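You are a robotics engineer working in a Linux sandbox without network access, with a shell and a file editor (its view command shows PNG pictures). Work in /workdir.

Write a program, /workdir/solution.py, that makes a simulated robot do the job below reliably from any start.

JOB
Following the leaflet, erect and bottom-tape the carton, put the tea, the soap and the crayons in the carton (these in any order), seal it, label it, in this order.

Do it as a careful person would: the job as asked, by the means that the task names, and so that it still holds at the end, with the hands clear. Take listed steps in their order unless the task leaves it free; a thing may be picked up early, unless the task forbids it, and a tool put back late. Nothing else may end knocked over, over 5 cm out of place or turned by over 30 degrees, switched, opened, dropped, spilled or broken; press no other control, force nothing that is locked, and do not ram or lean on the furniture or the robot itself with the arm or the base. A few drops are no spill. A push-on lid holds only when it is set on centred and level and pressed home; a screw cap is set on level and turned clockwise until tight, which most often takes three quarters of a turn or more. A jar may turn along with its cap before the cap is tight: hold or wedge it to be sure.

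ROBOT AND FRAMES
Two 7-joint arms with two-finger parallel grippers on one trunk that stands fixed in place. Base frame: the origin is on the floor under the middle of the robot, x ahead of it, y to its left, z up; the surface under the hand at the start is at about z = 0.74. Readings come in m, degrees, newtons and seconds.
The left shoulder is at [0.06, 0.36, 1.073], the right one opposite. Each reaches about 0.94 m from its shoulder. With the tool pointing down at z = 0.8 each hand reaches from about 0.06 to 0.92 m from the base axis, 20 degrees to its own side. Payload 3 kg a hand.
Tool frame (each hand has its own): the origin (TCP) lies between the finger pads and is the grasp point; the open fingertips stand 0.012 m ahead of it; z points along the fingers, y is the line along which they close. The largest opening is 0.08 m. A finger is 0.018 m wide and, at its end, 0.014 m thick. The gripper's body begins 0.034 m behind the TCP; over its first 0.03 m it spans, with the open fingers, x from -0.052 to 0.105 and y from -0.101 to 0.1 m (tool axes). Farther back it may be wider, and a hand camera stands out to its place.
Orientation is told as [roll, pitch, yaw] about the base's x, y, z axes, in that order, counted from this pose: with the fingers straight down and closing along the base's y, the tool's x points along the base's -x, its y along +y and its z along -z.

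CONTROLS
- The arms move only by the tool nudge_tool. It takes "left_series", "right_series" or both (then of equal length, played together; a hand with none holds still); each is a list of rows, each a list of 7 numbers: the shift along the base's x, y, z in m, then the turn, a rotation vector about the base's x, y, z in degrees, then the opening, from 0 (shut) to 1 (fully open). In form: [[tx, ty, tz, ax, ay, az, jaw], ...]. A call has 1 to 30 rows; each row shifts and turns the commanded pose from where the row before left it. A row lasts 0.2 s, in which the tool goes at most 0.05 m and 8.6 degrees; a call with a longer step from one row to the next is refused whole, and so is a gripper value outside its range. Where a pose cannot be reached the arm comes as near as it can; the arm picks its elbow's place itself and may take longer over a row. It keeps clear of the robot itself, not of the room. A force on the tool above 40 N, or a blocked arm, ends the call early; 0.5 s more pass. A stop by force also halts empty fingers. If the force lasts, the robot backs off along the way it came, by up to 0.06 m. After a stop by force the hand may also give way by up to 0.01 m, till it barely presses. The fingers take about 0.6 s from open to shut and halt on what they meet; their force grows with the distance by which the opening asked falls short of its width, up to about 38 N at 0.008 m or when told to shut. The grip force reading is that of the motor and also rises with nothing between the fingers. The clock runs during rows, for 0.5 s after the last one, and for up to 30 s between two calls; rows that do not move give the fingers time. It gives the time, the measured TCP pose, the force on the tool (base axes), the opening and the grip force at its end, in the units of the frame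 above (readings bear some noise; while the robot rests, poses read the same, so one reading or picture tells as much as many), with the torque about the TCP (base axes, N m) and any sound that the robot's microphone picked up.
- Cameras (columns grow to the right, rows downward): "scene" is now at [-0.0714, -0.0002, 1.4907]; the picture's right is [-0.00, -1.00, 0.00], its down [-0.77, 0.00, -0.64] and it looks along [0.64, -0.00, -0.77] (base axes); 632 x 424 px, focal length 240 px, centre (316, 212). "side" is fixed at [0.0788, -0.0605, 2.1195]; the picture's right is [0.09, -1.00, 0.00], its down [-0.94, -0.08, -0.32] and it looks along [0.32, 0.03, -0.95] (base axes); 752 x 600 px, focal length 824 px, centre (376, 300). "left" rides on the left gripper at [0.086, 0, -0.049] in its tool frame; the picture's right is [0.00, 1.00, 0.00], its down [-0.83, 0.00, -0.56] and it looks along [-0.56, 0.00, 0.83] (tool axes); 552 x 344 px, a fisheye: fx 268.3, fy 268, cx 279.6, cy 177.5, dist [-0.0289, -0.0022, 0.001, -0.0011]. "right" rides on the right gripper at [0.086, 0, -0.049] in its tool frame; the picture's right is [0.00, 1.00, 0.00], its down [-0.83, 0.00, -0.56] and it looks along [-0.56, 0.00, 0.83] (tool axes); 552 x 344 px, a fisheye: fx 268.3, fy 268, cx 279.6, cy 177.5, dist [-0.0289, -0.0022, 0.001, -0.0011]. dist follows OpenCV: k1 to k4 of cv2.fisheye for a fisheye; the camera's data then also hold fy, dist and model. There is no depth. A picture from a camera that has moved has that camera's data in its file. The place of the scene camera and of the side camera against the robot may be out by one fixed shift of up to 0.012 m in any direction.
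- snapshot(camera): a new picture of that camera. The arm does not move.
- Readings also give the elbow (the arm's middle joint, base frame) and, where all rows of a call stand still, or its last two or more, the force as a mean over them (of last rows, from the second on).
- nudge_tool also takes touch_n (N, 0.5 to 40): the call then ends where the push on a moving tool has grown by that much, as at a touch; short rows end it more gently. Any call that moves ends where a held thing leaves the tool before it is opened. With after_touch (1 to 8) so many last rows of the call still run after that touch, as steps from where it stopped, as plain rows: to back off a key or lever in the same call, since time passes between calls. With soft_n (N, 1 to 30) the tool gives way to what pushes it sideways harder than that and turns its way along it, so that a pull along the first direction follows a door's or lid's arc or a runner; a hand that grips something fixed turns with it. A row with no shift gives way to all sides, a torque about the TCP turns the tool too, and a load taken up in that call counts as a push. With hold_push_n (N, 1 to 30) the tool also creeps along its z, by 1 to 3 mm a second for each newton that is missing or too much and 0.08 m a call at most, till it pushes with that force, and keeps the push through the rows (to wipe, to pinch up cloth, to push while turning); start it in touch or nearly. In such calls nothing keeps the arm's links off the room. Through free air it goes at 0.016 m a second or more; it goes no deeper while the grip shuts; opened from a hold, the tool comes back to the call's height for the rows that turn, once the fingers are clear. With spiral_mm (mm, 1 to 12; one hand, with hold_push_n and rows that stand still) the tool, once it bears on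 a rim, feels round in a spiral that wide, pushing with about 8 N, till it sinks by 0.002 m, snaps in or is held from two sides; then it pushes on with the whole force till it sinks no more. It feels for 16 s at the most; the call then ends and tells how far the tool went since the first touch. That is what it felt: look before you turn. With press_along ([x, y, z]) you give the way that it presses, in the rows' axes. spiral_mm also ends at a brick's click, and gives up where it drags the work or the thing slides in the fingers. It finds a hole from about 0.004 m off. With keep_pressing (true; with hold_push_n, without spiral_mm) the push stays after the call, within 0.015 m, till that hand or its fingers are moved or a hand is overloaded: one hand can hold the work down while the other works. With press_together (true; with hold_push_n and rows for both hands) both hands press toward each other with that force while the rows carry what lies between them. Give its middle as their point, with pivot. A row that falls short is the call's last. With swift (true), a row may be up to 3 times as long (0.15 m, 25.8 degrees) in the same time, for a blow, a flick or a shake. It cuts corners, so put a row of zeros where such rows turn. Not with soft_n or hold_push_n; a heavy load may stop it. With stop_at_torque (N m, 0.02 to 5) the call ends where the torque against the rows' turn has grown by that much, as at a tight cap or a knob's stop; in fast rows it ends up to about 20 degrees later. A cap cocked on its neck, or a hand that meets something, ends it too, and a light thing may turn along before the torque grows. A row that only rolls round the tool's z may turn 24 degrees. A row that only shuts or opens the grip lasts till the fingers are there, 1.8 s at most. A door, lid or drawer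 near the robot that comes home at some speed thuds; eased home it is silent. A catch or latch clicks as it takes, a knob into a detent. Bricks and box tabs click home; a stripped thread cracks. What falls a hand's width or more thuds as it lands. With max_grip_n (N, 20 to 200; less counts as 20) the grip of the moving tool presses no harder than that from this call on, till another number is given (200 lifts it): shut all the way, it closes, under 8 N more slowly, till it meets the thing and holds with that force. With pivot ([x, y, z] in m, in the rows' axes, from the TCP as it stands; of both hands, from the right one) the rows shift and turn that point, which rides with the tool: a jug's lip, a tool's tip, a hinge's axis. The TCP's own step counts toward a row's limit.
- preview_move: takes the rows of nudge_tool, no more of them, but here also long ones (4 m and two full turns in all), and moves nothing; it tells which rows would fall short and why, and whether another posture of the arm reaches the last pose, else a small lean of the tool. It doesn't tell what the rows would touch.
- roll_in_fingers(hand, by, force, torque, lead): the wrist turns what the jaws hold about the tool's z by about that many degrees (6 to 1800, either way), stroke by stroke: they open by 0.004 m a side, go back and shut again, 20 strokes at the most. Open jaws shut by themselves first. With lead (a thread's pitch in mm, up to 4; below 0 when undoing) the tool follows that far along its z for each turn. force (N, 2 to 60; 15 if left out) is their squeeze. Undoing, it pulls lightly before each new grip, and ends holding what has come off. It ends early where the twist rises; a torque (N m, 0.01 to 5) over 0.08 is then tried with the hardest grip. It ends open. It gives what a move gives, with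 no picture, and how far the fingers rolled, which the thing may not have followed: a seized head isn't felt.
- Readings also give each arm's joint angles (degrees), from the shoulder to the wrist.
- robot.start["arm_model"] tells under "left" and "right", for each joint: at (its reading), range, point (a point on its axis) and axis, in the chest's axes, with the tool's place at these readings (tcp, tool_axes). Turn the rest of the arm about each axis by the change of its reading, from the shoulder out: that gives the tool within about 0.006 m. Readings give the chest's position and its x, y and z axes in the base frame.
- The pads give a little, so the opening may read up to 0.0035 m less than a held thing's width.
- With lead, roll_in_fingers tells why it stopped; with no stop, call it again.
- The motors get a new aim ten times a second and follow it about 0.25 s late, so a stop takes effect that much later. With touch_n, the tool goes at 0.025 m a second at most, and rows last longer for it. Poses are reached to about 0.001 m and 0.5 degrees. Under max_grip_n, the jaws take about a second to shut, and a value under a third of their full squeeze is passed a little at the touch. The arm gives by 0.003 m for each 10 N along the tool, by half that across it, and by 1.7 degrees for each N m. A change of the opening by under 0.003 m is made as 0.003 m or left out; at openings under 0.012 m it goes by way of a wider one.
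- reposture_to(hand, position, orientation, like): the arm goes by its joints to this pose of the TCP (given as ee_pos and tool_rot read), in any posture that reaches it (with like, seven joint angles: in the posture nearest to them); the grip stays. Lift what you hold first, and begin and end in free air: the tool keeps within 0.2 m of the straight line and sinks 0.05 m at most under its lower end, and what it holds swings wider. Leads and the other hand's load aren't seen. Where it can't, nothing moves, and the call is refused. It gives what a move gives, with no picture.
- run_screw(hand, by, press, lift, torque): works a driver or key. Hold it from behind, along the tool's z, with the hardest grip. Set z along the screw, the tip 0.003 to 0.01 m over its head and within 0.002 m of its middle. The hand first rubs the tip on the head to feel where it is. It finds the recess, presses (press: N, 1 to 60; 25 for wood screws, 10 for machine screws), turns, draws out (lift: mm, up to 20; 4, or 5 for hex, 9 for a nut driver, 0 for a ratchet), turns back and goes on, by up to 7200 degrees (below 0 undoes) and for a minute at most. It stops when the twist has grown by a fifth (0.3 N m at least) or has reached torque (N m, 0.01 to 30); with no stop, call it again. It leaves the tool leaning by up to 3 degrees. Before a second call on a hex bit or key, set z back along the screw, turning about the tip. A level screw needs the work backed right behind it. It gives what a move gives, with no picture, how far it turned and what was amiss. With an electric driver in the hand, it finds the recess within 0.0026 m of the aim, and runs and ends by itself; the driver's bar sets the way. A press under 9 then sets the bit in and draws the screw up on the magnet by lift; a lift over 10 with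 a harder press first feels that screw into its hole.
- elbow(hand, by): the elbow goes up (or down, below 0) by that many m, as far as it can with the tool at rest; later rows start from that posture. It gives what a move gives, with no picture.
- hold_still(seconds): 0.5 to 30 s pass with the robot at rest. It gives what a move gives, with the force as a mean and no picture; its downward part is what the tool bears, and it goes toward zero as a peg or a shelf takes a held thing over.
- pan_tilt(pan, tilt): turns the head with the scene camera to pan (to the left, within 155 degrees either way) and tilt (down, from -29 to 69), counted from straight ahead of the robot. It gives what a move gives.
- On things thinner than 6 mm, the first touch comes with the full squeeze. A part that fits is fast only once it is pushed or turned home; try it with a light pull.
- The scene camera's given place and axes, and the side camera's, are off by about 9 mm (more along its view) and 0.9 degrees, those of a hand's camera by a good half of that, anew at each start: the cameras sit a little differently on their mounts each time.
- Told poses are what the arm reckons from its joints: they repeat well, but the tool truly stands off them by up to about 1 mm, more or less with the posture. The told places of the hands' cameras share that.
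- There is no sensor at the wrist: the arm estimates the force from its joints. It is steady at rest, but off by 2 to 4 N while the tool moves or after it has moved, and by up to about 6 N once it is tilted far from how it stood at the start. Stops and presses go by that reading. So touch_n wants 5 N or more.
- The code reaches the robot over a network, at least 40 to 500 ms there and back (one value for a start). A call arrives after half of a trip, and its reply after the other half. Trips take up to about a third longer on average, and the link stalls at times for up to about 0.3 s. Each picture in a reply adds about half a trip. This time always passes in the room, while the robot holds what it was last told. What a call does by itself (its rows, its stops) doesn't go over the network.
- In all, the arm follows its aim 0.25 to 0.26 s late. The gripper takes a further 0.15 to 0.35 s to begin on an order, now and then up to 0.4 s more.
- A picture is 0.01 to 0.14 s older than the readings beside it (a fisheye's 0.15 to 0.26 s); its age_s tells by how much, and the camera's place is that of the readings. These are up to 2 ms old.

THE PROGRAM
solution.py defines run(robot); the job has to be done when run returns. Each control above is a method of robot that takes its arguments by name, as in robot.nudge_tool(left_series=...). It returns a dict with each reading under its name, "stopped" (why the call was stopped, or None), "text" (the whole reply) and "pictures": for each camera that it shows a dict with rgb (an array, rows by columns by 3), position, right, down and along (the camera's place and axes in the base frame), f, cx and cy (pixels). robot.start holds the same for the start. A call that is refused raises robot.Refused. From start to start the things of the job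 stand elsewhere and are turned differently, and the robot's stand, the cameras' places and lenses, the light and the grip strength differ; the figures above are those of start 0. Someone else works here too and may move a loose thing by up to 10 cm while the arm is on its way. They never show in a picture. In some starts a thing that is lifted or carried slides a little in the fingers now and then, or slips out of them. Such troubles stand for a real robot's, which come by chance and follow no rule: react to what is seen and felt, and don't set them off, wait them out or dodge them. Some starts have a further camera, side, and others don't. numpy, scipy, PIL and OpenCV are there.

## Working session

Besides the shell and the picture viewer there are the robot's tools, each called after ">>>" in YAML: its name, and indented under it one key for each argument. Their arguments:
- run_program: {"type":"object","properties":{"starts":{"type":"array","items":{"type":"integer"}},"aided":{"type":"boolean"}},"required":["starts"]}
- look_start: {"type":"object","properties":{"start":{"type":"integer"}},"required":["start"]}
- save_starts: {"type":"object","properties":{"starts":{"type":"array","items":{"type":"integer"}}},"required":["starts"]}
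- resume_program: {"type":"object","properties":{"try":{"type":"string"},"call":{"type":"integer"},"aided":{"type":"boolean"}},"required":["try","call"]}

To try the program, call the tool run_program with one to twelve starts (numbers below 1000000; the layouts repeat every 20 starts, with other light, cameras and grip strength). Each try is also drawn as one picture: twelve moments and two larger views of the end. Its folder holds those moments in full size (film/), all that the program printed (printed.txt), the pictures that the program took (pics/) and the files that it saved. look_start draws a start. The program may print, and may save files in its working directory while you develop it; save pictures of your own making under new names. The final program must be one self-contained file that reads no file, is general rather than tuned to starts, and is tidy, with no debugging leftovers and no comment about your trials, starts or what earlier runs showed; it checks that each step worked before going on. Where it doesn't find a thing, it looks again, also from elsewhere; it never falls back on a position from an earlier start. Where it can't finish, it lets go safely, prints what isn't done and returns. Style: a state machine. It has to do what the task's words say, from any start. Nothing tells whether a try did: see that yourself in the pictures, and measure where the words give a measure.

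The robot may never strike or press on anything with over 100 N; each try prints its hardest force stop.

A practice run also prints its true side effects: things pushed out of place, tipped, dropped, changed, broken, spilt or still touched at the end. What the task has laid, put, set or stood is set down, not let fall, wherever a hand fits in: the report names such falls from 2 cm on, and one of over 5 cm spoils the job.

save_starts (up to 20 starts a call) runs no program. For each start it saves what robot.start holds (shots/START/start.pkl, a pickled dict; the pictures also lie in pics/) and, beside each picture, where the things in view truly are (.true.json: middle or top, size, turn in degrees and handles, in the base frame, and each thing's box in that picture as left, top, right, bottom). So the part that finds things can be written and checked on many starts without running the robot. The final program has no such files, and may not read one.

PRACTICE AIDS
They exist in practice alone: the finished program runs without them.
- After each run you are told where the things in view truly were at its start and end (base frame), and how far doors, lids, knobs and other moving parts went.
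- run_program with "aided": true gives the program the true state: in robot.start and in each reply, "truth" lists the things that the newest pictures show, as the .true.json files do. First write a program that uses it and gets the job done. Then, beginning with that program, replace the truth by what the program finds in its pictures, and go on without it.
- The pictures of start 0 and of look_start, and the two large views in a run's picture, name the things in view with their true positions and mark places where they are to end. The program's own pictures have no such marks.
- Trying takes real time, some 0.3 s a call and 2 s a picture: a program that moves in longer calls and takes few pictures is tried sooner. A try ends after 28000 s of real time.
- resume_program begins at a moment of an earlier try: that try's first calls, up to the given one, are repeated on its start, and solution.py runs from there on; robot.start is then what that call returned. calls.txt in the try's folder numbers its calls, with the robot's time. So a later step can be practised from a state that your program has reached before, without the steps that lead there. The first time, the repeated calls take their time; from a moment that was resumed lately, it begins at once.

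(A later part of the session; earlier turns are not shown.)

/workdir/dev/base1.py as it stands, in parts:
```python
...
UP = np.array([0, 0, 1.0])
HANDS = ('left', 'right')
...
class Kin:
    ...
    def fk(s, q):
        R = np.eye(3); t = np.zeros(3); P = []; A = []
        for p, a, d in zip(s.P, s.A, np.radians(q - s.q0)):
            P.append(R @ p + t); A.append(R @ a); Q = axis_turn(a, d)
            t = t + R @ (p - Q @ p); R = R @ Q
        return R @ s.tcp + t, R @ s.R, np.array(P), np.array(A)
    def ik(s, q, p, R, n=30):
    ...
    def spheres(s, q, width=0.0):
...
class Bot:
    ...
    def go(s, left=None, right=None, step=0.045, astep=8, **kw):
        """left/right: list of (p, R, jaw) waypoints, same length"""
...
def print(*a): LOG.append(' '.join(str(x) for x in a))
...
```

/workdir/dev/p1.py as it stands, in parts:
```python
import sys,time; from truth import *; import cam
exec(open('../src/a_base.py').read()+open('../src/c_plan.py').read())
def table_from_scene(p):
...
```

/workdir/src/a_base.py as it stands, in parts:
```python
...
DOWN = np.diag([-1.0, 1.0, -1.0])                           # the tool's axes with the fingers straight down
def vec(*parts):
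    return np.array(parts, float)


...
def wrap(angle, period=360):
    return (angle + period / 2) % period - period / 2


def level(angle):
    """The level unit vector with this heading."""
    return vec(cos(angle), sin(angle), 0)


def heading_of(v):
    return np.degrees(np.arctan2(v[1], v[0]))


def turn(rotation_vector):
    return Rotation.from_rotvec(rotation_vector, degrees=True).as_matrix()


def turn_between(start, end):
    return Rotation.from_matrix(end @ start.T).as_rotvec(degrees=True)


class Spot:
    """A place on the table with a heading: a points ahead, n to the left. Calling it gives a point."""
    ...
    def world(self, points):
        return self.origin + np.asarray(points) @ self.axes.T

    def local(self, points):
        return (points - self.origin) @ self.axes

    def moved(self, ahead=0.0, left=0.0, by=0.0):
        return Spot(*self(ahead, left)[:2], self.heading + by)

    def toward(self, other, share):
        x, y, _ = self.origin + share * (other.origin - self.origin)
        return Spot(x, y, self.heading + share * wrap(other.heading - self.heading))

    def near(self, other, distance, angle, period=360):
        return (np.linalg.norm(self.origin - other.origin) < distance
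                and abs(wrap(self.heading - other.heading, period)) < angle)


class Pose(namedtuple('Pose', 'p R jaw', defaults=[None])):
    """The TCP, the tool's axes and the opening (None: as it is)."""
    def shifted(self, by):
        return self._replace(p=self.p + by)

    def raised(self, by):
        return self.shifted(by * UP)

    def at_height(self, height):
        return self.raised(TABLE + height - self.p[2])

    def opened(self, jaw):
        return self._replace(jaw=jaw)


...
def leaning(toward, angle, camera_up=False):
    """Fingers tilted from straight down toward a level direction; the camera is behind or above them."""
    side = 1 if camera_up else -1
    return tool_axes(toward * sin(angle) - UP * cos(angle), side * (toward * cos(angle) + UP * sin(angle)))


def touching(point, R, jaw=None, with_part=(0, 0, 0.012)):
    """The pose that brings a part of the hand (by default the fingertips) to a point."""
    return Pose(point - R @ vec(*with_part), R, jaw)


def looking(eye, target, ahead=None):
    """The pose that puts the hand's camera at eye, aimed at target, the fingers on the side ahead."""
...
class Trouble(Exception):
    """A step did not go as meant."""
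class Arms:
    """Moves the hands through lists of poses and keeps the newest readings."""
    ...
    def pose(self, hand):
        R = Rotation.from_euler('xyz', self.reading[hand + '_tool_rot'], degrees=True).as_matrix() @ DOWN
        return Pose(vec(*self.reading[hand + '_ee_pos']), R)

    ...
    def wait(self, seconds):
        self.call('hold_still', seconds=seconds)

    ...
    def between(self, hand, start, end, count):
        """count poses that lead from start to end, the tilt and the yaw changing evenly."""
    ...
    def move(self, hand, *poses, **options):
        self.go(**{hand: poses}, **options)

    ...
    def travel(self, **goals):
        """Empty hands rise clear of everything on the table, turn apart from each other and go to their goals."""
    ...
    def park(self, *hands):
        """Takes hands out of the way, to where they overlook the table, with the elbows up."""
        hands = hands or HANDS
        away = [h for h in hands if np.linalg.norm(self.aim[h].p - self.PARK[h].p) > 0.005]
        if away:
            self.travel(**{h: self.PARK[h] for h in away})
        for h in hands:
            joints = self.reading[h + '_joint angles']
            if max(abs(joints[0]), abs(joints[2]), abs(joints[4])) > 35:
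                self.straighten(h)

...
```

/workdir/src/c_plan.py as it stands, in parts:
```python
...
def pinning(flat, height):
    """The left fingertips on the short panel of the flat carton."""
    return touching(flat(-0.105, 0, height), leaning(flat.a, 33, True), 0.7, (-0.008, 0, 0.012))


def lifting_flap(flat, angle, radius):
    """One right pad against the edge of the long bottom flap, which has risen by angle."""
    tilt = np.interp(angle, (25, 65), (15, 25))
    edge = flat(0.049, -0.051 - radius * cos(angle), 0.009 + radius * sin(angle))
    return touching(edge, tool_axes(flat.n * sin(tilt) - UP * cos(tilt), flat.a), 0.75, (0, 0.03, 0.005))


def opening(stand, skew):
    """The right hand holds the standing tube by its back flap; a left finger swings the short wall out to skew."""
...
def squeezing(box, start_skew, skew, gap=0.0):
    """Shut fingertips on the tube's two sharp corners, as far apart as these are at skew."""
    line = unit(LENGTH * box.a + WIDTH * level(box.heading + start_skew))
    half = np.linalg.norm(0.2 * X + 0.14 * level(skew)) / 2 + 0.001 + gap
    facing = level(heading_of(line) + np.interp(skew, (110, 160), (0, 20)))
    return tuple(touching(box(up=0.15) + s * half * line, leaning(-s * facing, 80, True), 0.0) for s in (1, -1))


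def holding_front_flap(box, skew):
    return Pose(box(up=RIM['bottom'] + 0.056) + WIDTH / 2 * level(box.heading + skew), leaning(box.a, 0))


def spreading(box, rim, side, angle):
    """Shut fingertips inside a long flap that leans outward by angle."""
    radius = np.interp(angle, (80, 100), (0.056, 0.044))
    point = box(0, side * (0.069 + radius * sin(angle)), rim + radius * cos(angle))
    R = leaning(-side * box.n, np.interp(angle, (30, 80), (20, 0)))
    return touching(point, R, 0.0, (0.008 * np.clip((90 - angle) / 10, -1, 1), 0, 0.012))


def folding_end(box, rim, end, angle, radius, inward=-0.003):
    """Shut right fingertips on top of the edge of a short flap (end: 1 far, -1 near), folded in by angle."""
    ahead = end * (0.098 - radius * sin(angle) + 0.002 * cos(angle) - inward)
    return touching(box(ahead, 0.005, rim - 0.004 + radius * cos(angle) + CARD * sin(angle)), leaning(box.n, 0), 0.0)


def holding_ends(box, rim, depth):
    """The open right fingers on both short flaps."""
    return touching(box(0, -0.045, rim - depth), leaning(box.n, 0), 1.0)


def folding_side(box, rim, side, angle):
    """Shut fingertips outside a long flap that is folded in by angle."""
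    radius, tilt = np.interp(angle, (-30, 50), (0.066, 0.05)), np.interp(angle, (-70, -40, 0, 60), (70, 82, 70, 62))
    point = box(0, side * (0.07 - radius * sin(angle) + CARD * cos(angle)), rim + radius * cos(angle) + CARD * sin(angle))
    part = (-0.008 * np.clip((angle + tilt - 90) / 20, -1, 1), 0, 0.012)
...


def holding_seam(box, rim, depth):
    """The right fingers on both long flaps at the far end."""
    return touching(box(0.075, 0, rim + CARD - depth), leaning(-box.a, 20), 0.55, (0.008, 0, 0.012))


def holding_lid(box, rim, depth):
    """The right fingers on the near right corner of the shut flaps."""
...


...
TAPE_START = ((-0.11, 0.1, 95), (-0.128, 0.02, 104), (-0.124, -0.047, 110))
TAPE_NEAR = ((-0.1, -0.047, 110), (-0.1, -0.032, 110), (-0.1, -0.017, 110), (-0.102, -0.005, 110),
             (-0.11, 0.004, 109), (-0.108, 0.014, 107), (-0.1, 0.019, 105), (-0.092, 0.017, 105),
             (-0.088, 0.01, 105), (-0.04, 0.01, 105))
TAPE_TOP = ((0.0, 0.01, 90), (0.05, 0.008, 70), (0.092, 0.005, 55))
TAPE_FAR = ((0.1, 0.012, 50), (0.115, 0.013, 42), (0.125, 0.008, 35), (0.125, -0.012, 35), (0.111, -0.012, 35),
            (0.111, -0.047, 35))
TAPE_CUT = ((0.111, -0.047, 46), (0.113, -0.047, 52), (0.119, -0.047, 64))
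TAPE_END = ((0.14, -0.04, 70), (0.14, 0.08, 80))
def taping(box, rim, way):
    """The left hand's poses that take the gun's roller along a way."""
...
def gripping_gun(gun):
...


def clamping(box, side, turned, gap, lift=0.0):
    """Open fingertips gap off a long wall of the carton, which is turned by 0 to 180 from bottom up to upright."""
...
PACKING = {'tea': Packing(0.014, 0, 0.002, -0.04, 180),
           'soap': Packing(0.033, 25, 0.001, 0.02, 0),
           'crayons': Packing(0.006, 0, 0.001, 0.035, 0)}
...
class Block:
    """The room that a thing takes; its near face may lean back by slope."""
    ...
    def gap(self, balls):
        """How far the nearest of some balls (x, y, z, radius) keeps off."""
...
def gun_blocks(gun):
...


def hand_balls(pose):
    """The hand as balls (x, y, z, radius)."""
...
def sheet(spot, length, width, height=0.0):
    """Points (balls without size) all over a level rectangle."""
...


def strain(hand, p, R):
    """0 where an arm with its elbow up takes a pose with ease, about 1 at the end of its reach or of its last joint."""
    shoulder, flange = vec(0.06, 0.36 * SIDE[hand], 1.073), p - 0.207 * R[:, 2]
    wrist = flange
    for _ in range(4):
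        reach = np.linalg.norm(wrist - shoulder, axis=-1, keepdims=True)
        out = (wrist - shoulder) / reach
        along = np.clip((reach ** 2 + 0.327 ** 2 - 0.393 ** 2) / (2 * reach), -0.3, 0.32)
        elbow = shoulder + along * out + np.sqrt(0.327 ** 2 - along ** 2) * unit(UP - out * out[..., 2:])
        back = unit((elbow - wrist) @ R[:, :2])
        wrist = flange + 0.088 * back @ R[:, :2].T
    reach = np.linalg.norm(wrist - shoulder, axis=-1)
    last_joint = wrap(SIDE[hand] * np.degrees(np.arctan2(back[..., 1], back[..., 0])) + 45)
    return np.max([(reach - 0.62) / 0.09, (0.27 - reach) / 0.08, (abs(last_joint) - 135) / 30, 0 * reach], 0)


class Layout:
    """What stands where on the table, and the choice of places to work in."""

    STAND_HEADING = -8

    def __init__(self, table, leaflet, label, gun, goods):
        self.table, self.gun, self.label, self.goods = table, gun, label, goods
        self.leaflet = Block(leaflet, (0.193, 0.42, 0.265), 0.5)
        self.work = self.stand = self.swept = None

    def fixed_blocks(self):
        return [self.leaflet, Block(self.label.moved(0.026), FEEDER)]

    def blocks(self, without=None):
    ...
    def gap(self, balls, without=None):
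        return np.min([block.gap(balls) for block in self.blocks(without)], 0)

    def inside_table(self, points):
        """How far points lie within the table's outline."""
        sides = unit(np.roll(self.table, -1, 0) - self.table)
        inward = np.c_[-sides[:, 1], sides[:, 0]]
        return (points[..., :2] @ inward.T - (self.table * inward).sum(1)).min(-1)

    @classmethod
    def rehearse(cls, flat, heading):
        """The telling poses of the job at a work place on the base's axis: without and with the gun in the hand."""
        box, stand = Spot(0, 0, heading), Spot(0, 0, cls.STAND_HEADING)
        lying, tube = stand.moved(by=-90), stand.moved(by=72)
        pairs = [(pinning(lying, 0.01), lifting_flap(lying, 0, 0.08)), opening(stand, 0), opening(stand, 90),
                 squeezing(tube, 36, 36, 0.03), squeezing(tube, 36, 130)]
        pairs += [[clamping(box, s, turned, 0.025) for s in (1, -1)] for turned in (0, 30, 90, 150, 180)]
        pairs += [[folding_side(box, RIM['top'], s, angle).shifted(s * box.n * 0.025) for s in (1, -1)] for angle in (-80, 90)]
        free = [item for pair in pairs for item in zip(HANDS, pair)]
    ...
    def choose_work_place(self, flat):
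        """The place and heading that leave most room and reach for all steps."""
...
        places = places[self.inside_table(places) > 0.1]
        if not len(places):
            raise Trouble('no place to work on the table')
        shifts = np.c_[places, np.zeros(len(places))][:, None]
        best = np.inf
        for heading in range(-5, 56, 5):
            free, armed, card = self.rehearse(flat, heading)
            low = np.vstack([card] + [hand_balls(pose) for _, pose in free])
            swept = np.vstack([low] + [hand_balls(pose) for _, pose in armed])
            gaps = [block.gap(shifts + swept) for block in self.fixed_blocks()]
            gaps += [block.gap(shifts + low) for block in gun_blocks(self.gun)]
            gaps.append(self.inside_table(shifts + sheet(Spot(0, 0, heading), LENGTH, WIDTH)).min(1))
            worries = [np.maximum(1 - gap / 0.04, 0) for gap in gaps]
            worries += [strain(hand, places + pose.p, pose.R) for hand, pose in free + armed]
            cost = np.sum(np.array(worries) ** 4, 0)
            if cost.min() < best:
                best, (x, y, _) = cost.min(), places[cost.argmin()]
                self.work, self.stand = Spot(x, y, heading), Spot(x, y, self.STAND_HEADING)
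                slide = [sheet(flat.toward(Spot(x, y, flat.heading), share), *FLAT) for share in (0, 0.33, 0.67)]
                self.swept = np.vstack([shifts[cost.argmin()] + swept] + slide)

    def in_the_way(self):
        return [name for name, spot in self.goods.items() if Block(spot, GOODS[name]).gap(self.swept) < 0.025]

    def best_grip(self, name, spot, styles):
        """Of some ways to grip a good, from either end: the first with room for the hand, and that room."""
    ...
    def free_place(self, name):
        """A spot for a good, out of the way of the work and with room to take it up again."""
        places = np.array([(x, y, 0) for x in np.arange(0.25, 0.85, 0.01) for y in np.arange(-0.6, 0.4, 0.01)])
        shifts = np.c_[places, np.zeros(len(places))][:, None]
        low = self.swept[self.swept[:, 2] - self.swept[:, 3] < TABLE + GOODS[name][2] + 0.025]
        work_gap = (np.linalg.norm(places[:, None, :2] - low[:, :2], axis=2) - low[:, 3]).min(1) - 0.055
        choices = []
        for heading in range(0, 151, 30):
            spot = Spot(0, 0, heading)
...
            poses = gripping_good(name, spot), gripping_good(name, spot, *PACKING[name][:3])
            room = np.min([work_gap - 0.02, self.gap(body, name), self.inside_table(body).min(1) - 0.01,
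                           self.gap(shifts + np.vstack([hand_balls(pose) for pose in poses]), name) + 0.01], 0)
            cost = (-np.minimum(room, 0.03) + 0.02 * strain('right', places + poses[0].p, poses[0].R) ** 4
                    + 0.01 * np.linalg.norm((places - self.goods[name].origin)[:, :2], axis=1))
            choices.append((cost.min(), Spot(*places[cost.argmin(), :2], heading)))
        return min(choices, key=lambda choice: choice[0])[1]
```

View /tmp/a.png

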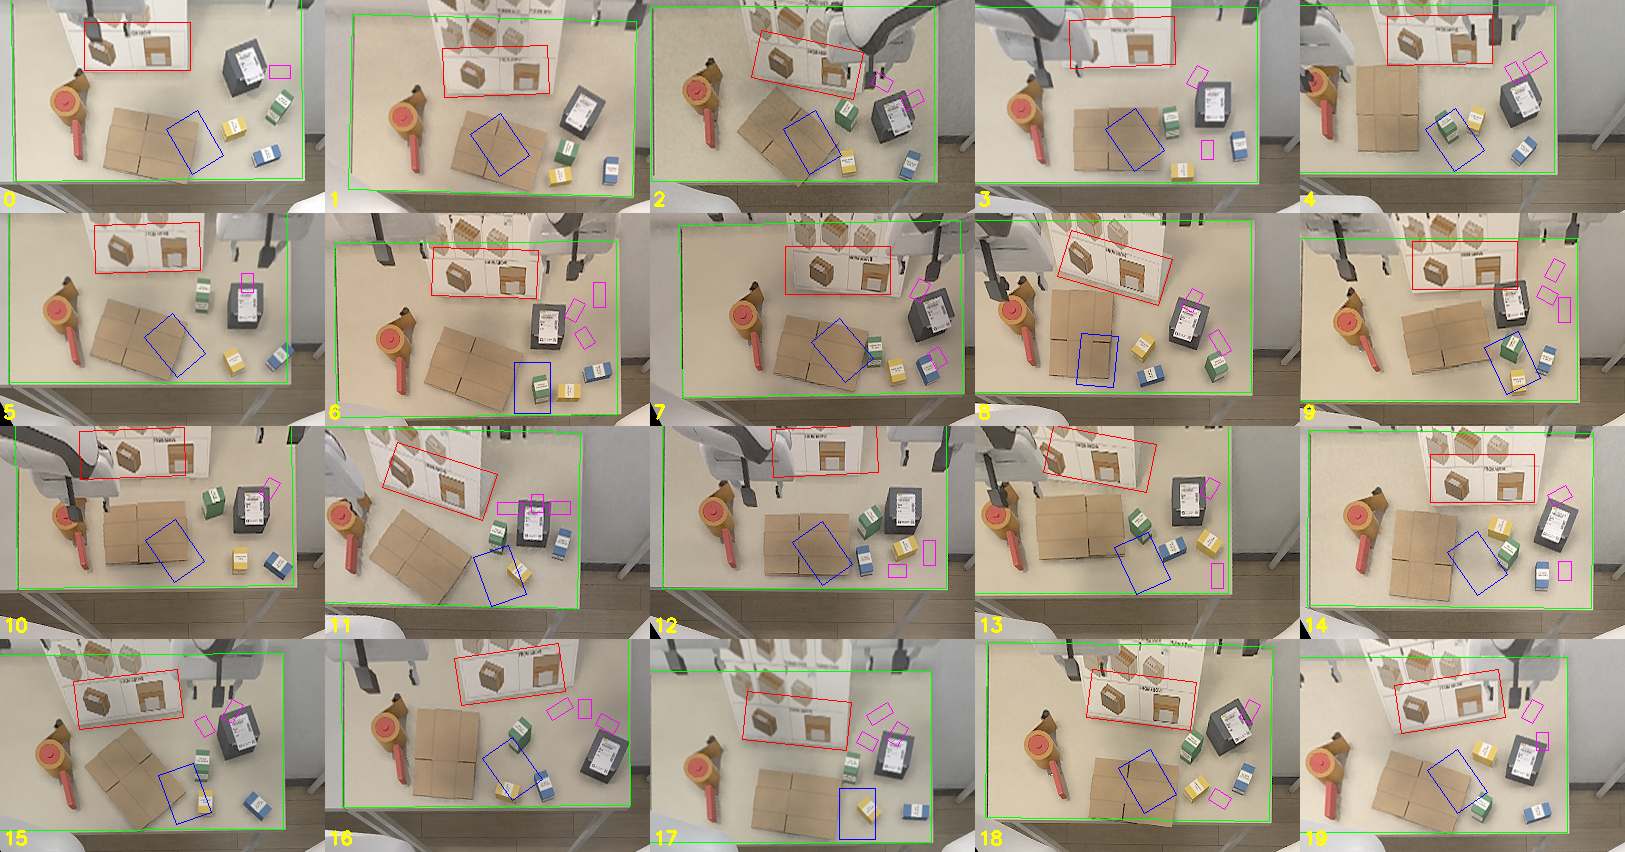

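```bash
cd /workdir/src && python3 - <<'EOF'
s=open('c_plan.py').read()
def R(a,b):
    global s
    assert a in s,a
    s=s.replace(a,b)
R("touching(box(0.075, 0, rim + CARD - depth), leaning(-box.a, 20), 0.55, (0.008, 0, 0.012))",
  "touching(box(0.07, 0, rim + CARD - depth), leaning(level(box.heading + 125), 45), 0.4, (0.008, 0, 0.012))")
R("(-0.088, 0.01, 105), (-0.04, 0.01, 105))","(-0.088, 0.01, 105), (-0.045, 0.01, 118))")
R("TAPE_TOP = ((0.0, 0.01, 90),","TAPE_TOP = ((-0.02, 0.01, 102), (0.0, 0.01, 90),")
a=s.index("    @classmethod\n    def rehearse"); b=s.index("    def in_the_way")
s=s[:a]+'''    def place_costs(self, places, empty_handed, with_gun, card, footprint):
        """How cramped some steps, given about the base's axis, are at each place; and the room that they sweep."""
        low = np.vstack([card] + [hand_balls(pose) for _, pose in empty_handed])
        swept = np.vstack([low] + [hand_balls(pose) for _, pose in with_gun])
        gaps = [block.gap(spread_over(places, swept)) for block in self.fixed_blocks()]
        gaps += [block.gap(spread_over(places, low)) for block in gun_blocks(self.gun)]
        gaps.append(self.inside_table(spread_over(places, footprint)).min(1) + 0.01)
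        worries = [np.maximum(1 - gap / 0.04, 0) for gap in gaps]
        worries += [strain(hand, places + pose.p, pose.R) for hand, pose in empty_handed + with_gun]
        return np.sum(np.array(worries) ** 4, 0), swept

    def choose_places(self, flat):
        """Where to open the carton (stand) and where to do the rest (work), for most room and reach."""
        places = np.array([(x, y, 0) for x in np.arange(0.34, 0.66, 0.01) for y in np.arange(-0.1, 0.35, 0.01)])
        places = places[self.inside_table(places) > 0.09]
        if not len(places):
            raise Trouble('there is no place to work on the table')
        distance = np.linalg.norm((places - flat.origin)[:, :2], axis=1)
        choices = []
        for heading in range(-5, 36, 5):
            box = Spot(0, 0, heading)
            poses = [(h, clamping(box, s, turned, 0.02)) for h, s in SIDE.items() for turned in (0, 30, 150, 180)]
            poses += [(h, beside_flap(box, RIM['top'], s, -80)) for h, s in SIDE.items()]
            with_gun = [('left', pose) for rim in RIM.values() for pose in taping(box, rim, TAPE_START[1:] + TAPE_FAR[3::2])]
            with_gun.append(('right', holding_seam(box, RIM['top'], 0)))
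            cost, swept = self.place_costs(places, poses, with_gun, sheet(box, 0.21, 0.27, 0.075), sheet(box, LENGTH, WIDTH))
            cost += 0.3 * distance + 0.002 * abs(heading)
            choices.append((cost.min(), places[cost.argmin()], heading, swept))
        _, place, heading, swept = min(choices, key=lambda choice: choice[0])
        self.work, self.swept = Spot(*place[:2], heading), swept + (*place, 0)

        stand = Spot(0, 0, 0)
        lying, tube = stand.moved(by=-90), stand.moved(by=72)
        pairs = [(pinning(lying, 0.01), lifting_flap(lying, 0, 0.08)), opening(stand, 0), opening(stand, 90),
                 squeezing(tube, 36, 36, 0.03), squeezing(tube, 36, 130)]
        card = np.vstack([sheet(Spot(0, 0, flat.heading).toward(lying, share), *FLAT) for share in np.linspace(0, 1, 13)])
        poses = [item for pair in pairs for item in zip(HANDS, pair)]
        cost, swept = self.place_costs(places, poses, [], card, sheet(stand, 0.24, 0.1))
        place = places[np.argmin(cost + 0.2 * distance + 0.4 * np.linalg.norm(places - place, axis=1))]
        self.stand = Spot(*place[:2], 0)
        slide = [sheet(flat.toward(Spot(*place[:2], flat.heading), share), *FLAT) for share in (0, 0.5)]
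        self.swept = np.vstack([self.swept, swept + (*place, 0)] + slide)

'''+s[b:]
R("    STAND_HEADING = -8\n\n","")
R('''def strain(hand''','''def spread_over(places, balls):
    """A copy of the balls for each of the places."""
    return np.c_[places, np.zeros(len(places))][:, None] + balls


def strain(hand''')
R("        shifts = np.c_[places, np.zeros(len(places))][:, None]\n        low = self.swept","        low = self.swept")
R("body = shifts + sheet(spot, *GOODS[name][:2])","body = spread_over(places, sheet(spot, *GOODS[name][:2]))")
R("self.gap(shifts + np.vstack([hand_balls(pose) for pose in poses]), name)","self.gap(spread_over(places, np.vstack([*map(hand_balls, poses)])), name)")
R('''def holding_seam''','''def beside_flap(box, rim, side, angle):
    return folding_side(box, rim, side, angle).shifted(side * 0.025 * box.n)


def holding_seam''')
open('c_plan.py','w').write(s)
EOF
cat > d_job.py <<'EOF'
# ---------------------------------------------------------------------------- the job

class Job:
    """The state machine. Each state is a method that returns the name of the next one."""

    def __init__(self, robot):
        self.arms = Arms(robot)
        self.eyes = Eyes(robot, self.arms)
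        self.layout = self.flat = self.carton = self.gun_home = None
        self.state, self.visits = 'survey', Counter()

    def run(self):
        while self.state:
            self.state = getattr(self, self.state)()

    def look_at_carton(self, hands=HANDS, **expected):
        self.carton = self.eyes.carton(self.carton._replace(**expected), hands)
        return self.carton.box

    # ---- getting ready

    def survey(self):
        self.eyes.calibrate()
        self.layout, self.flat = self.eyes.survey()
        self.layout.choose_places(self.flat)
        return 'make_room'

    def make_room(self):
        for name in self.layout.in_the_way():
            self.put_aside(name)
        return 'lay_out'

    def put_aside(self, name):
        arms, layout = self.arms, self.layout
        layout.goods[name] = self.eyes.good(name, layout.goods[name])
        styles = [(off, tilt, -0.004, roll) for roll in (0, 10, -10, 20, -20) for off, tilt in ((0, 0), (0.015, 25))]
        pose, spot, _ = layout.best_grip(name, layout.goods[name], styles)
        goal = layout.free_place(name)
        self.take_good(name, pose)
        upright = turn(spot.a * np.degrees(np.arcsin(-pose.R[2, 1])))
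        held = Pose(goal.world(spot.local(pose.p)), goal.axes @ spot.axes.T @ upright @ pose.R)
        arms.move('right', Pose(pose.p, pose.R).raised(0.1), held.raised(0.1), held.raised(0.015))
        arms.move('right', held.raised(0.001), step=0.01)
        arms.grip('right', pose.jaw)
        arms.move('right', held.raised(0.1))
        layout.goods[name] = goal

    def take_good(self, name, pose):
        self.arms.move('right', pose.raised(0.12), pose.raised(0.03))
        self.arms.move('right', pose, step=0.015)
        if abs(self.arms.grip('right', 0.0) - GOODS[name][1]) > 0.006:
            raise Trouble(f'the {name} is not between the fingers')

    # ---- erecting the carton

    def lay_out(self):
        """Slides the flat carton under the left fingertips to where it is opened, its bottom flaps toward the robot."""
        goal = self.layout.stand.moved(by=-90)
        self.flat = flat = self.eyes.flat(self.flat)
        if flat.near(goal, 0.025, 8):
            return 'stand_up'
        there = Spot(goal.x, goal.y, flat.heading)
        offset = -wrap(goal.heading - flat.heading) / 2 - 20 - flat.heading
        way = [flat] + [there.toward(goal, share) for share in np.linspace(0, 1, 7)]
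        way = [touching(spot(up=0.005), leaning(level(spot.heading + offset), 0), 1.0) for spot in way]
        self.arms.park('right')
        self.arms.travel(left=way[0].raised(0.025))
        self.arms.move('left', way[0], step=0.005)
        self.arms.move('left', *way, step=0.02)
        self.arms.move('left', way[-1].raised(0.05))
        self.flat = goal
        return 'lay_out'

    def stand_up(self):
        """Lifts a bottom flap, stands the carton up by it and swings it open once, after which it stands by itself."""
        arms, flat, stand = self.arms, self.flat, self.layout.stand
        arms.travel(left=pinning(flat, 0.025), right=lifting_flap(flat, 3, 0.082).raised(0.02))
        arms.go([pinning(flat, 0.002)], [lifting_flap(flat, 3, 0.082)], step=0.005)
        arms.move('right', *[lifting_flap(flat, a, 0.066) for a in (3, 12, 25, 40, 55)],
                  lifting_flap(flat, 65, 0.064), lifting_flap(flat, 65, 0.042), step=0.006)
        grip = arms.aim['right']._replace(p=flat(0.049, -0.049 - 0.047 * cos(65), 0.01 + 0.047 * sin(65)), jaw=0.0)
        arms.move('right', grip, step=0.008)
        if not 0.0015 < arms.grip('right', 0.0) < 0.006:
            raise Trouble('the bottom flap is not between the fingers')
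        pushing, holding = opening(stand, 3)
        ready = pushing.shifted(0.02 * stand.a)
        arms.move('left', arms.aim['left'].raised(0.05), ready.shifted(0.1 * stand.n))
        arms.move('right', Pose(grip.p + 0.08 * UP + 0.03 * flat.n, lifting_flap(flat, 0, 0).R), holding.raised(0.015), step=0.02)
        arms.move('right', holding.raised(0.015), holding.raised(0.015), holding, step=0.005)
        arms.move('left', ready, step=0.02)
        arms.go(*zip(*[opening(stand, skew) for skew in np.linspace(3, 90, 10)]), step=0.008)
        arms.wait(2)
        arms.go(*zip(*[opening(stand, skew) for skew in np.linspace(90, 35, 6)]), step=0.008)
        arms.grip('right', 0.5)
        arms.go([arms.aim['left'].shifted(0.08 * stand.n)], [arms.aim['right'].raised(0.07)])
        self.carton = Carton(stand.moved(by=72), 36, (0, 0, 0, 0), 'bottom')
        return 'square'

    def square(self):
        """Pushes the sharp corners together well past square, so that the tube springs back to square."""
        box, skew = self.look_at_carton(), self.carton.skew
        if skew > 84:
            return 'place_tube'
        self.arms.travel(**dict(zip(HANDS, squeezing(box, skew, skew, 0.03))))
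        self.arms.go(*zip(*[squeezing(box, skew, angle) for angle in np.linspace(skew, 132, 10)]), step=0.008)
        self.arms.wait(2)
        self.arms.go(*zip(*[squeezing(box, skew, angle) for angle in np.linspace(132, 60, 6)]), step=0.008)
        line = heading_of(LENGTH * box.a + WIDTH * level(box.heading + skew))
        self.carton = self.carton._replace(box=Spot(box.x, box.y, line - 35), skew=89)
        return 'square'

    def place_tube(self):
        """Takes the tube by its front flap to the work place."""
        arms, (box, skew, *_), work = self.arms, self.carton, self.layout.work
        if box.near(work, 0.015, 5):
            return 'spread'
        way = [holding_front_flap(box.toward(work, share), skew) for share in np.linspace(0, 1, 10)]
        arms.park('right')
        arms.travel(left=way[0].opened(0.6))
        if arms.grip('left', 0.0) < 0.0015:
            raise Trouble('the front flap is not between the fingers')
        arms.move('left', *[pose.raised(0.002) for pose in way], way[-1], step=0.02)
        arms.grip('left', 0.4)
        self.look_at_carton(box=work)
        return 'place_tube'

    # ---- shutting an end

    def spread(self):
        """Bends the long flaps outward, clear of the short ones; at the top so far that the hand can reach in."""
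        arms, box, rim = self.arms, self.carton.box, RIM[self.carton.end]
        most, rest = (80, 38) if self.carton.end == 'bottom' else (115, 67)

        def both(angles):
            return [[spreading(box, rim, side, angle) for angle in angles] for side in (1, -1)]

        arms.travel(**{h: way[0] for h, way in zip(HANDS, both([-12]))})
        arms.go(*both(np.linspace(0, most, 14)))
        arms.wait(1 if self.carton.end == 'bottom' else 4)
        arms.go(*both(np.linspace(most, rest - 20, 5)))
        self.look_at_carton(flaps=(0, 0, -rest, -rest))
        if max(self.carton.flaps[2:]) > 15 - rest:
            return 'spread'
        return 'fold_ends' if self.carton.end == 'bottom' else 'pack'

    def fold_ends(self):
        """Folds a short flap in by pressing on its edge, which pins the light carton to the table meanwhile."""
        box, rim = self.carton.box, RIM[self.carton.end]
        standing = [i for i in (0, 1) if self.carton.flaps[i] < 40]
        if not standing:
            return 'fold_sides'
        flaps, end = list(self.carton.flaps), 2 * standing[0] - 1
        angles = np.linspace(flaps[standing[0]], 90, 10)
        way = [folding_end(box, rim, end, angle, np.interp(angle, (20, 60), (0.068, 0.074))) for angle in angles]
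        self.arms.travel(left=Arms.PARK['left'], right=way[0].raised(0.015))
        self.arms.move('right', *way, step=0.004)
        self.arms.move('right', *[folding_end(box, rim, end, angle, 0.059, 0.013) for angle in (100, 110)], step=0.008)
        self.arms.move('right', *[folding_end(box, rim, end, angle, 0.075) for angle in range(90, 39, -10)], step=0.015)
        flaps[standing[0]] = 54
        self.look_at_carton(flaps=tuple(flaps))
        return 'fold_ends'

    def fold_sides(self):
        """Folds the long flaps over the short ones, which are held down for it, and creases them."""
        arms, box, rim = self.arms, self.carton.box, RIM[self.carton.end]
        starts = {h: max(angle - 15, -80) for h, angle in zip(HANDS, self.carton.flaps[2:])}
        arms.travel(left=beside_flap(box, rim, 1, starts['left']), right=holding_ends(box, rim, -0.06))
        arms.move('right', holding_ends(box, rim, 0.02), step=0.01)
        for hand, side in SIDE.items():
            if hand == 'right':
                arms.travel(right=beside_flap(box, rim, side, starts[hand]))
            way = [folding_side(box, rim, side, angle) for angle in np.linspace(starts[hand], 90, 14)]
            arms.move(hand, *way, way[-1].raised(-0.007), step=0.008)
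        arms.wait(8)
        arms.go(*[[folding_side(box, rim, side, angle) for angle in (75, 60, 45, 30, 10)] for side in (1, -1)])
        self.look_at_carton(flaps=(88, 88, 52, 52))
        return 'take_gun'

    def take_gun(self):
        self.layout.gun = gun = self.eyes.gun(self.layout.gun)
        pose = gripping_gun(gun).opened(0.7)
        self.arms.move('left', pose.raised(0.04))
        self.arms.move('left', pose, step=0.015)
        if abs(self.arms.grip('left', 0.0) - 0.022) > 0.004:
            raise Trouble("the gun's handle is not between the fingers")
        self.arms.move('left', self.arms.aim['left'].raised(0.06), step=0.02)
        return 'tape'

    def tape(self):
        """Runs the gun up the near wall, along the seam and down the far wall, while the right hand holds the carton."""
        arms, box, rim = self.arms, self.look_at_carton(['right']), RIM[self.carton.end]
        arms.travel(right=holding_seam(box, rim, -0.06))
        arms.move('right', holding_seam(box, rim, 0.009), step=0.008)
        start = taping(box, rim, TAPE_START)
        arms.move('left', arms.aim['left'].at_height(0.33), start[0].shifted(0.1 * box.n + 0.05 * X), *start, exact=False)
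        arms.move('left', *taping(box, rim, TAPE_NEAR), step=0.005)
        clear = holding_lid(box, rim, -0.05)
        arms.move('right', arms.aim['right'].raised(0.02), arms.aim['right'].raised(0.04).shifted(-0.14 * box.n),
                  clear.shifted(0.06 * box.a - 0.12 * box.n))
        arms.move('left', *taping(box, rim, TAPE_TOP), step=0.008)
        arms.move('right', clear, holding_lid(box, rim, -0.015))
        arms.move('right', holding_lid(box, rim, 0.009), step=0.005)
        arms.move('left', *taping(box, rim, TAPE_FAR), step=0.005)
        arms.move('left', *taping(box, rim, TAPE_CUT), step=0.005)
        arms.move('left', *taping(box, rim, TAPE_END), step=0.02)
        arms.move('right', clear)
        self.carton = self.carton._replace(flaps=(90, 90, 90, 90))
        return 'return_gun'

    def return_gun(self):
        arms, pose = self.arms, gripping_gun(self.layout.gun)
        arms.move('left', arms.aim['left'].at_height(0.45), pose.at_height(0.4), pose.raised(0.02), exact=False)
        arms.move('left', pose.raised(0.001), step=0.01)
        arms.grip('left', 0.7)
        self.look_at_carton()
        return 'turn_over' if self.carton.end == 'bottom' else 'take_label'

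    # ---- turning it upright and packing it

    def turn_over(self):
        """Clamps the carton between the open fingertips of both hands and turns it end over end."""
        arms, box, work = self.arms, self.carton.box, self.layout.work

        def both(*stages):
            return [[clamping(box.toward(work, stage[0] / 180), side, *stage) for stage in stages] for side in (1, -1)]

        arms.travel(**{h: way[0] for h, way in zip(HANDS, both((0, 0.02)))})
        arms.go(*both((0, -0.005)), step=0.005)
        arms.go(*both(*[(turned, -0.005, 0.008) for turned in np.linspace(0, 180, 30)]))
        arms.go(*both((180, -0.005)), step=0.004)
        arms.go(*both((180, 0.025)), step=0.01)
        self.look_at_carton(box=work, skew=180 - self.carton.skew, flaps=(0, 0, 0, 0), end='top')
        return 'spread'

    def pack(self):
        arms, layout = self.arms, self.layout
        if not layout.goods:
            return 'fold_ends'
        name = next(iter(layout.goods))
        style = PACKING[name]
        layout.goods[name] = self.eyes.good(name, layout.goods[name])
        pose, _, room = layout.best_grip(name, layout.goods[name], [style[:3]])
        if room < 0.003:
            self.put_aside(name)
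            return 'pack'
        self.take_good(name, pose)
        arms.park('left')
        box = self.carton.box
        down = Pose(box(style.ahead, 0, 0.068), leaning(level(box.heading + style.yaw), 0))
        arms.move('right', arms.aim['right'].at_height(0.26), down.at_height(0.26), down.raised(0.035))
        arms.move('right', down, step=0.006)
        arms.grip('right', 0.8)
        arms.move('right', down.at_height(0.26))
        del layout.goods[name]
        self.look_at_carton()
        return 'pack'

    def take_label(self):
        return None


def run(robot):
    Job(robot).run()
EOF
cat > b_eyes.py <<'EOF'
# ---------------------------------------------------------------------------- seeing

# flaps: how far the near, far, left and right flap of the end that is up are folded in.
Carton = namedtuple('Carton', 'box skew flaps end')


class Eyes:
    """Finds things with the hand cameras."""

    def __init__(self, robot, arms):
        self.robot, self.arms = robot, arms

    def picture(self, hand):
        return self.robot.snapshot(camera=hand)['pictures'][hand]

    def pictures_from(self, **poses):
        away = {h: pose for h, pose in poses.items() if np.linalg.norm(self.arms.aim[h].p - pose.p) > 0.03}
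        if away:
            self.arms.travel(**away)
        return [self.picture(h) for h in poses]

    def calibrate(self):
        views = []
        for x, out, z, aim, roll in ((0.42, 0.1, 1.12, 0.62, 45), (0.3, -0.03, 1.08, 0.7, 0), (0.45, 0.05, 1.15, 0.62, -50),
                                     (0.58, 0.0, 1.22, 0.6, 0)):
            poses = {}
            for h, side in SIDE.items():
                y = Arms.PARK[h].p[1]
                poses[h] = looking(vec(x, y + side * out, z), vec(aim, y - side * 0.1, TABLE), level(-side * roll))
            views.append(self.pictures_from(**poses))
        self.fit_mounts(views)

    def survey(self):
        return self.find_all(self.pictures_from(**Arms.PARK))

    def flat(self, guess):
        eyes = {h: guess(up=0.33) + side * 0.2 * Y - 0.14 * X for h, side in SIDE.items()}
        return self.fit_flat(self.pictures_from(**{h: looking(eye, guess() + 0.03 * X) for h, eye in eyes.items()}), guess)

    def carton(self, guess, hands):
        spot = Spot(guess.box.x, guess.box.y, 0)
        poses = {h: looking(spot(-0.15, SIDE[h] * 0.22, RIM[guess.end] + 0.25), spot(0.02, -SIDE[h] * 0.03, RIM[guess.end] - 0.04))
                 for h in hands}
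        return self.fit_carton(self.pictures_from(**poses), guess)

    def good(self, name, guess):
        ahead = level(70 + wrap(guess.heading - 70, 180))
        return self.fit_good(self.pictures_from(right=looking(guess(up=0.28) - 0.1 * ahead, guess(), ahead)), name, guess)

    def gun(self, guess):
        return self.fit_gun(self.pictures_from(left=looking(guess(-0.1, 0, 0.27), guess(0.01), guess.a)), guess)


EOF
cat > ../dev/fake.py <<'EOF'
"""kinematic dry run of the job with ideal perception"""
import sys; from p1 import layout, start; import kin as K
exec(''.join(open(f'../src/{n}.py').read() for n in ('a_base','b_eyes','c_plan','d_job')))
class Fake:
    class Refused(Exception): pass
    def __init__(s,i):
        s.start=start(i); s.k={h:K.Kin(s.start,h) for h in HANDS}; s.q={h:s.k[h].q0.copy() for h in HANDS}
        s.c={h:s.k[h].fk(s.q[h])[:2] for h in HANDS}; s.w={h:0.08 for h in HANDS}; s.n=s.rows=s.pics=0; s.out=[]; s.start=s.reply()
    def reply(s):
        r=dict(s.start); r['text']='time'
        for h in HANDS:
            p,R=s.c[h]; r[h+'_ee_pos']=list(p); r[h+'_tool_rot']=list(Rotation.from_matrix(R@DOWN).as_euler('xyz',degrees=True)); r[h+'_joint angles']=list(s.q[h])
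            r[h+'_width']=max(s.w[h],{'take_gun':0.022,'make_room':0.05,'pack':0.05}.get(getattr(getattr(s,'job',0),'state',0),0.003))
        return r
    def snapshot(s,camera): s.pics+=1; return s.start
    def hold_still(s,seconds): return s.reply()
    def reposture_to(s,hand,position,orientation,like): s.q[hand]=s.k[hand].ik(np.array(like,float),*s.c[hand],n=80)[0]; return s.reply()
    def nudge_tool(s,**kw):
        s.n+=1; rows={h:kw[h+'_series'] for h in HANDS if h+'_series' in kw}; g=o=1; err={h:0 for h in HANDS}; J=s.job
        for i in range(len(next(iter(rows.values())))):
            s.rows+=1
            for h in rows:
                r=np.array(rows[h][i]); assert np.linalg.norm(r[:3])<=0.05 and np.linalg.norm(r[3:6])<=8.6 and 0<=r[6]<=1
                s.c[h]=s.c[h][0]+r[:3],turn(r[3:6])@s.c[h][1]; s.w[h]=0.08*r[6]
                q=s.q[h].copy(); q[2]*=0.93
                s.q[h],e=s.k[h].ik(q,*s.c[h]); err[h]=max(err[h],e)
            S=[s.k[h].spheres(s.q[h],s.w[h]) for h in HANDS]; gun=J.state in('tape','return_gun','take_gun')
            if gun and s.w['left']==0: p,R=s.c['left']; S[0]=np.vstack([S[0]]+[[*(p+R@b[:3]),b[3]] for b in np.array([(0.095,0,0,0.02),(0.05,0,0,0.02),(-0.06,0.045,0,0.035),(-0.1,0.045,0,0.035),(-0.081,0,0,0.035),(-0.16,-0.025,0,0.027)])])
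            g=min(g,K.gap(*S))
            if J.layout:
                B=J.layout.fixed_blocks()+([] if gun else gun_blocks(J.layout.gun))+([] if J.state in('pack','make_room') else [Block(p,GOODS[n]) for n,p in J.layout.goods.items()])
                G=[b.gap(np.vstack(S)) for b in B]
                if min(G)<o: o,which=min(G),np.argmin(G)
        f=sys._getframe()
        while f.f_code.co_qualname.startswith(('Fake','Arms')): f=f.f_back
        m=''.join([f' gap{g*1000:.0f}' if g<0.012 else '',f' ob{which}:{o*1000:.0f}' if o<0.008 else '']+[f' {h[0]}err{e*1000:.0f}{np.round(s.q[h]).astype(int) if "-q" in sys.argv else ""}' for h,e in err.items() if e>0.003])
        if m: s.out.append(f'{J.state}/{f.f_code.co_name if f.f_code.co_name!=J.state else ""}+{f.f_lineno-f.f_code.co_firstlineno}{m}')
        return s.reply()
for n in 'flat carton gun good label'.split(): setattr(Eyes,'fit_'+n,lambda s,*a:a[-1])
Eyes.fit_mounts=lambda s,v:None
for i in [int(a) for a in sys.argv[1:] if a[0]!='-']:
    L,flat,_=layout(i); L.__class__=Layout; Eyes.find_all=lambda s,p:(L,flat)
    f=Fake(i); f.job=Job(f); f.job.run(); print(i,L.work,'stand',L.stand.origin[:2].round(2),f.n,f.rows,f.pics,'\n   ','; '.join(f.out))
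EOF
cd ../dev; time python3 fake.py 10 1 17 8
```

```text
10 (0.530, 0.030) heading 15.0 stand [0.55 0.04] 194 2320 56 
    fold_sides/+10 gap12; fold_sides/+8 gap9; fold_sides/+8 gap10
1 (0.470, 0.040) heading 35.0 stand [0.46 0.06] 194 2375 56 
    fold_sides/+8 gap9; tape/+6 gap11 lerr56; tape/+7 lerr60; tape/+7 lerr46; tape/+11 lerr45; turn_over/+7 lerr46; turn_over/+8 lerr49; turn_over/+9 lerr46; turn_over/+9 lerr69; turn_over/+10 lerr54; turn_over/+11 lerr48; turn_over/pictures_from+3 lerr48; fold_sides/+4 lerr5; fold_sides/+8 gap10; tape/+6 lerr86; tape/+7 lerr92; tape/+7 lerr79; tape/+9 ob0:1; tape/+11 lerr79; return_gun/+2 lerr166; return_gun/+2 lerr172; return_gun/pictures_from+3 lerr128
17 (0.350, -0.050) heading 5.0 stand [0.38 0.07] 203 2358 57 
    fold_sides/+8 gap9; tape/+6 lerr17; tape/+6 lerr12; tape/+7 lerr8; turn_over/pictures_from+3 lerr77; turn_over/pictures_from+3 lerr77; spread/+8 lerr77; spread/+9 lerr59; spread/+11 lerr59; spread/pictures_from+3 lerr85; pack/+12 lerr253; fold_sides/+8 gap10; tape/+4 ob1:5; tape/+6 ob1:5 lerr39; tape/+6 ob1:5; tape/+7 ob1:5; tape/+7 ob1:5
8 (0.450, 0.300) heading -5.0 stand [0.46 0.23] 203 2381 57 
    fold_ends/+9 gap-9; fold_ends/+10 gap-0; fold_ends/+10 gap-5; fold_ends/+11 gap-4; fold_ends/+12 gap-6; fold_ends/pictures_from+3 gap-23; fold_ends/+9 gap-28 rerr37; fold_ends/+10 gap-49 rerr23; fold_ends/+10 gap-36; fold_ends/+11 gap-25; fold_ends/+12 gap-51; fold_ends/pictures_from+3 gap-60 rerr146; fold_sides/+4 rerr146; fold_sides/+4 rerr47; fold_sides/+5 rerr56; fold_sides/+10 gap-27; fold_sides/+10 gap-26; fold_sides/+8 gap-26 rerr270; fold_sides/+8 rerr284; fold_sides/+10 gap-22 rerr275; fold_sides/+10 gap-14 rerr172; fold_sides/+12 gap-16 rerr220; fold_sides/pictures_from+3 rerr260; fold_sides/pictures_from+3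 rerr146; tape/+3 rerr146; tape/+4 rerr39; tape/+9 rerr181; tape/+11 gap-27; tape/+12 gap-51 rerr168; tape/+13 gap-24 rerr129; tape/+14 gap-22; tape/+14 gap-1; tape/+15 gap-19; tape/+16 gap-23; tape/+17 gap-29 rerr126; return_gun/+2 gap-44; return_gun/pictures_from+3 rerr146; turn_over/+7 rerr226; turn_over/+8 rerr214; turn_over/+9 rerr210; turn_over/+9 gap9 rerr225; turn_over/+10 ob1:5; turn_over/+11 ob1:3; turn_over/pictures_from+3 rerr84; turn_over/pictures_from+3 rerr109; spread/+8 rerr120; spread/+9 rerr114; spread/+11 rerr114; spread/pictures_from+3 rerr134; pack/pictures_from+3 rerr187; pack/take_good+1 rerr75; pack/+15 rerr238; pack/+16 rerr215; pack/+17 rerr188; pack/+18 rerr237; pack/pictures_from+3 rerr260; pack/pictures_from+3 rerr208; pack/+15 gap-55; pack/+15 gap-22; pack/+18 gap-55; pack/pictures_from+3 gap-51; pack/+15 gap-63; pack/+18 gap-63; pack/pictures_from+3 gap-58 rerr169; fold_ends/+9 gap-78 rerr167; fold_ends/+10 gap1 rerr50; fold_ends/+10 gap9 rerr31; fold_ends/+11 rerr30; fold_ends/+12 gap-0 rerr37; fold_ends/pictures_from+3 gap-60 rerr169; fold_ends/+9 gap-34 rerr167; fold_ends/+10 gap-6 rerr16; fold_ends/+10 gap6; fold_ends/+12 gap-8; fold_ends/pictures_from+3 gap-61 rerr16; fold_sides/+8 gap10
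real	0m43.103s
user	0m39.655s
sys	0m2.716s
```

```bash
cd /workdir; cat > dev/x1.py <<'EOF'
import pickle, time
def run(robot):
    A = Arms(robot); A.park(); A.move('left', Pose(vec(0.55, 0.48, 1.1), DOWN, 0.27)); A.move('right', Pose(vec(0.5, -0.6, 1.15), DOWN))
    out = {}
    way = ((-0.0, 0.1, 90), (-0.11, 0.06, 95), (-0.122, 0.0, 98), (-0.122, -0.047, 98), (-0.1, -0.047, 98), (-0.1, 0.01, 98), (-0.045, 0.01, 115), (0.0, 0.01, 90), (0.092, 0.005, 55), (0.125, 0.008, 35), (0.111, -0.047, 35))
    for x, y, psi, rim in product((0.36, 0.40, 0.44, 0.48), (0, 0.05, 0.1, 0.15, 0.2, 0.25), (0, 15, 30), (0.172, 0.103)):
        P = taping(Spot(x, y, psi), rim, way); P = [A.aim['left']] + A.between('left', A.aim['left'], P[0], 4) + P[1:]
        t = time.time()
        r = robot.preview_move(left_series=[[*map(float, b.p - a.p), *map(float, turn_between(a.R, b.R)), 0.27] for a, b in zip(P, P[1:])])
        out[x, y, psi, rim] = r, time.time() - t
    pickle.dump(out, open('prev.pkl', 'wb'))
EOF
cat src/a_base.py src/c_plan.py dev/x1.py > solution.py
```

```text
(no output)
```

>>> run_program:
  starts: [10]
  aided: true

```text
start 10: the program ran to its end; ended at 18 s after 147 calls; force stops 0; side effects: none; picture: runs/045_start10/film.png
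truly, at the start (base frame, m): tea middle [0.734, -0.096, 0.77], turned 19.0 degrees; carton inside top [0.594, 0.245, 0.813], turned -88.0 degrees; soap middle [0.515, -0.2, 0.757], turned -90.0 degrees; crayons middle [0.497, -0.355, 0.754], turned -38.0 degrees; return waybill middle [0.665, -0.24, 0.815], turned -90.0 degrees; carton left bottom flap middle [0.555, 0.274, 0.748], turned to 0.0 degrees (shut 90.0, open 0.0); carton front bottom flap middle [0.552, 0.244, 0.742], turned to 0.0 degrees (shut 90.0, open 0.0); carton left wall middle [0.637, 0.277, 0.748], turned to 2.0 degrees (shut 90.0, open 0.0); carton back bottom flap middle [0.557, 0.104, 0.751], turned to 0.0 degrees (shut 90.0, open 0.0); label feeder middle [0.691, -0.24, 0.777], turned -90.0 degrees; carton right bottom flap middle [0.562, 0.074, 0.744], turned to -0.0 degrees (shut 90.0, open 0.0); red tape gun middle [0.634, 0.454, 0.769], turned 10.0 degrees; carton back wall middle [0.644, 0.107, 0.751], turned to 178.0 degrees (shut 90.0, open 0.0); carton left top flap middle [0.72, 0.28, 0.748], turned to 0.0 degrees (shut 90.0, open 0.0); carton front top flap middle [0.725, 0.25, 0.742], turned to 0.0 degrees (shut 90.0, open 0.0); carton right wall middle [0.645, 0.077, 0.744], turned to 2.0 degrees (shut 90.0, open 0.0)
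truly, at the end (base frame, m): tea middle [0.734, -0.096, 0.77], turned 19.0 degrees; carton inside top [0.594, 0.245, 0.813], turned -88.0 degrees; soap middle [0.515, -0.2, 0.757], turned -90.0 degrees; crayons middle [0.497, -0.355, 0.754], turned -38.0 degrees; return waybill middle [0.665, -0.24, 0.815], turned -90.0 degrees; red tape gun middle [0.634, 0.454, 0.769], turned 10.0 degrees; carton left bottom flap middle [0.555, 0.274, 0.748], turned to 0.0 degrees (shut 90.0, open 0.0); carton left wall middle [0.637, 0.277, 0.748], turned to 2.0 degrees (shut 90.0, open 0.0); carton front bottom flap middle [0.552, 0.244, 0.742], turned to 0.0 degrees (shut 90.0, open 0.0); carton left top flap middle [0.72, 0.28, 0.748], turned to 0.0 degrees (shut 90.0, open 0.0)
truly, parts that move: carton left bottom flap turns from 90 (shut) to 0 (open) degrees: 0 at the start, 0 to 0 on the way, 0 at the end; carton front bottom flap turns from 90 (shut) to 0 (open) degrees: 0 at the start, 0 to 0 on the way, 0 at the end; carton left wall turns from 90 (shut) to 0 (open) degrees: 2 at the start, 2 to 2 on the way, 2 at the end; carton back bottom flap turns from 90 (shut) to 0 (open) degrees: 0 at the start, 0 to 0 on the way, 0 at the end; carton right bottom flap turns from 90 (shut) to 0 (open) degrees: -0 at the start, -0 to -0 on the way, -0 at the end; carton back wall turns from 90 (shut) to 0 (open) degrees: 178 at the start, 178 to 178 on the way, 178 at the end; carton left top flap turns from 90 (shut) to 0 (open) degrees: 0 at the start, 0 to 0 on the way, 0 at the end; carton front top flap turns from 90 (shut) to 0 (open) degrees: 0 at the start, 0 to 0 on the way, 0 at the end
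```

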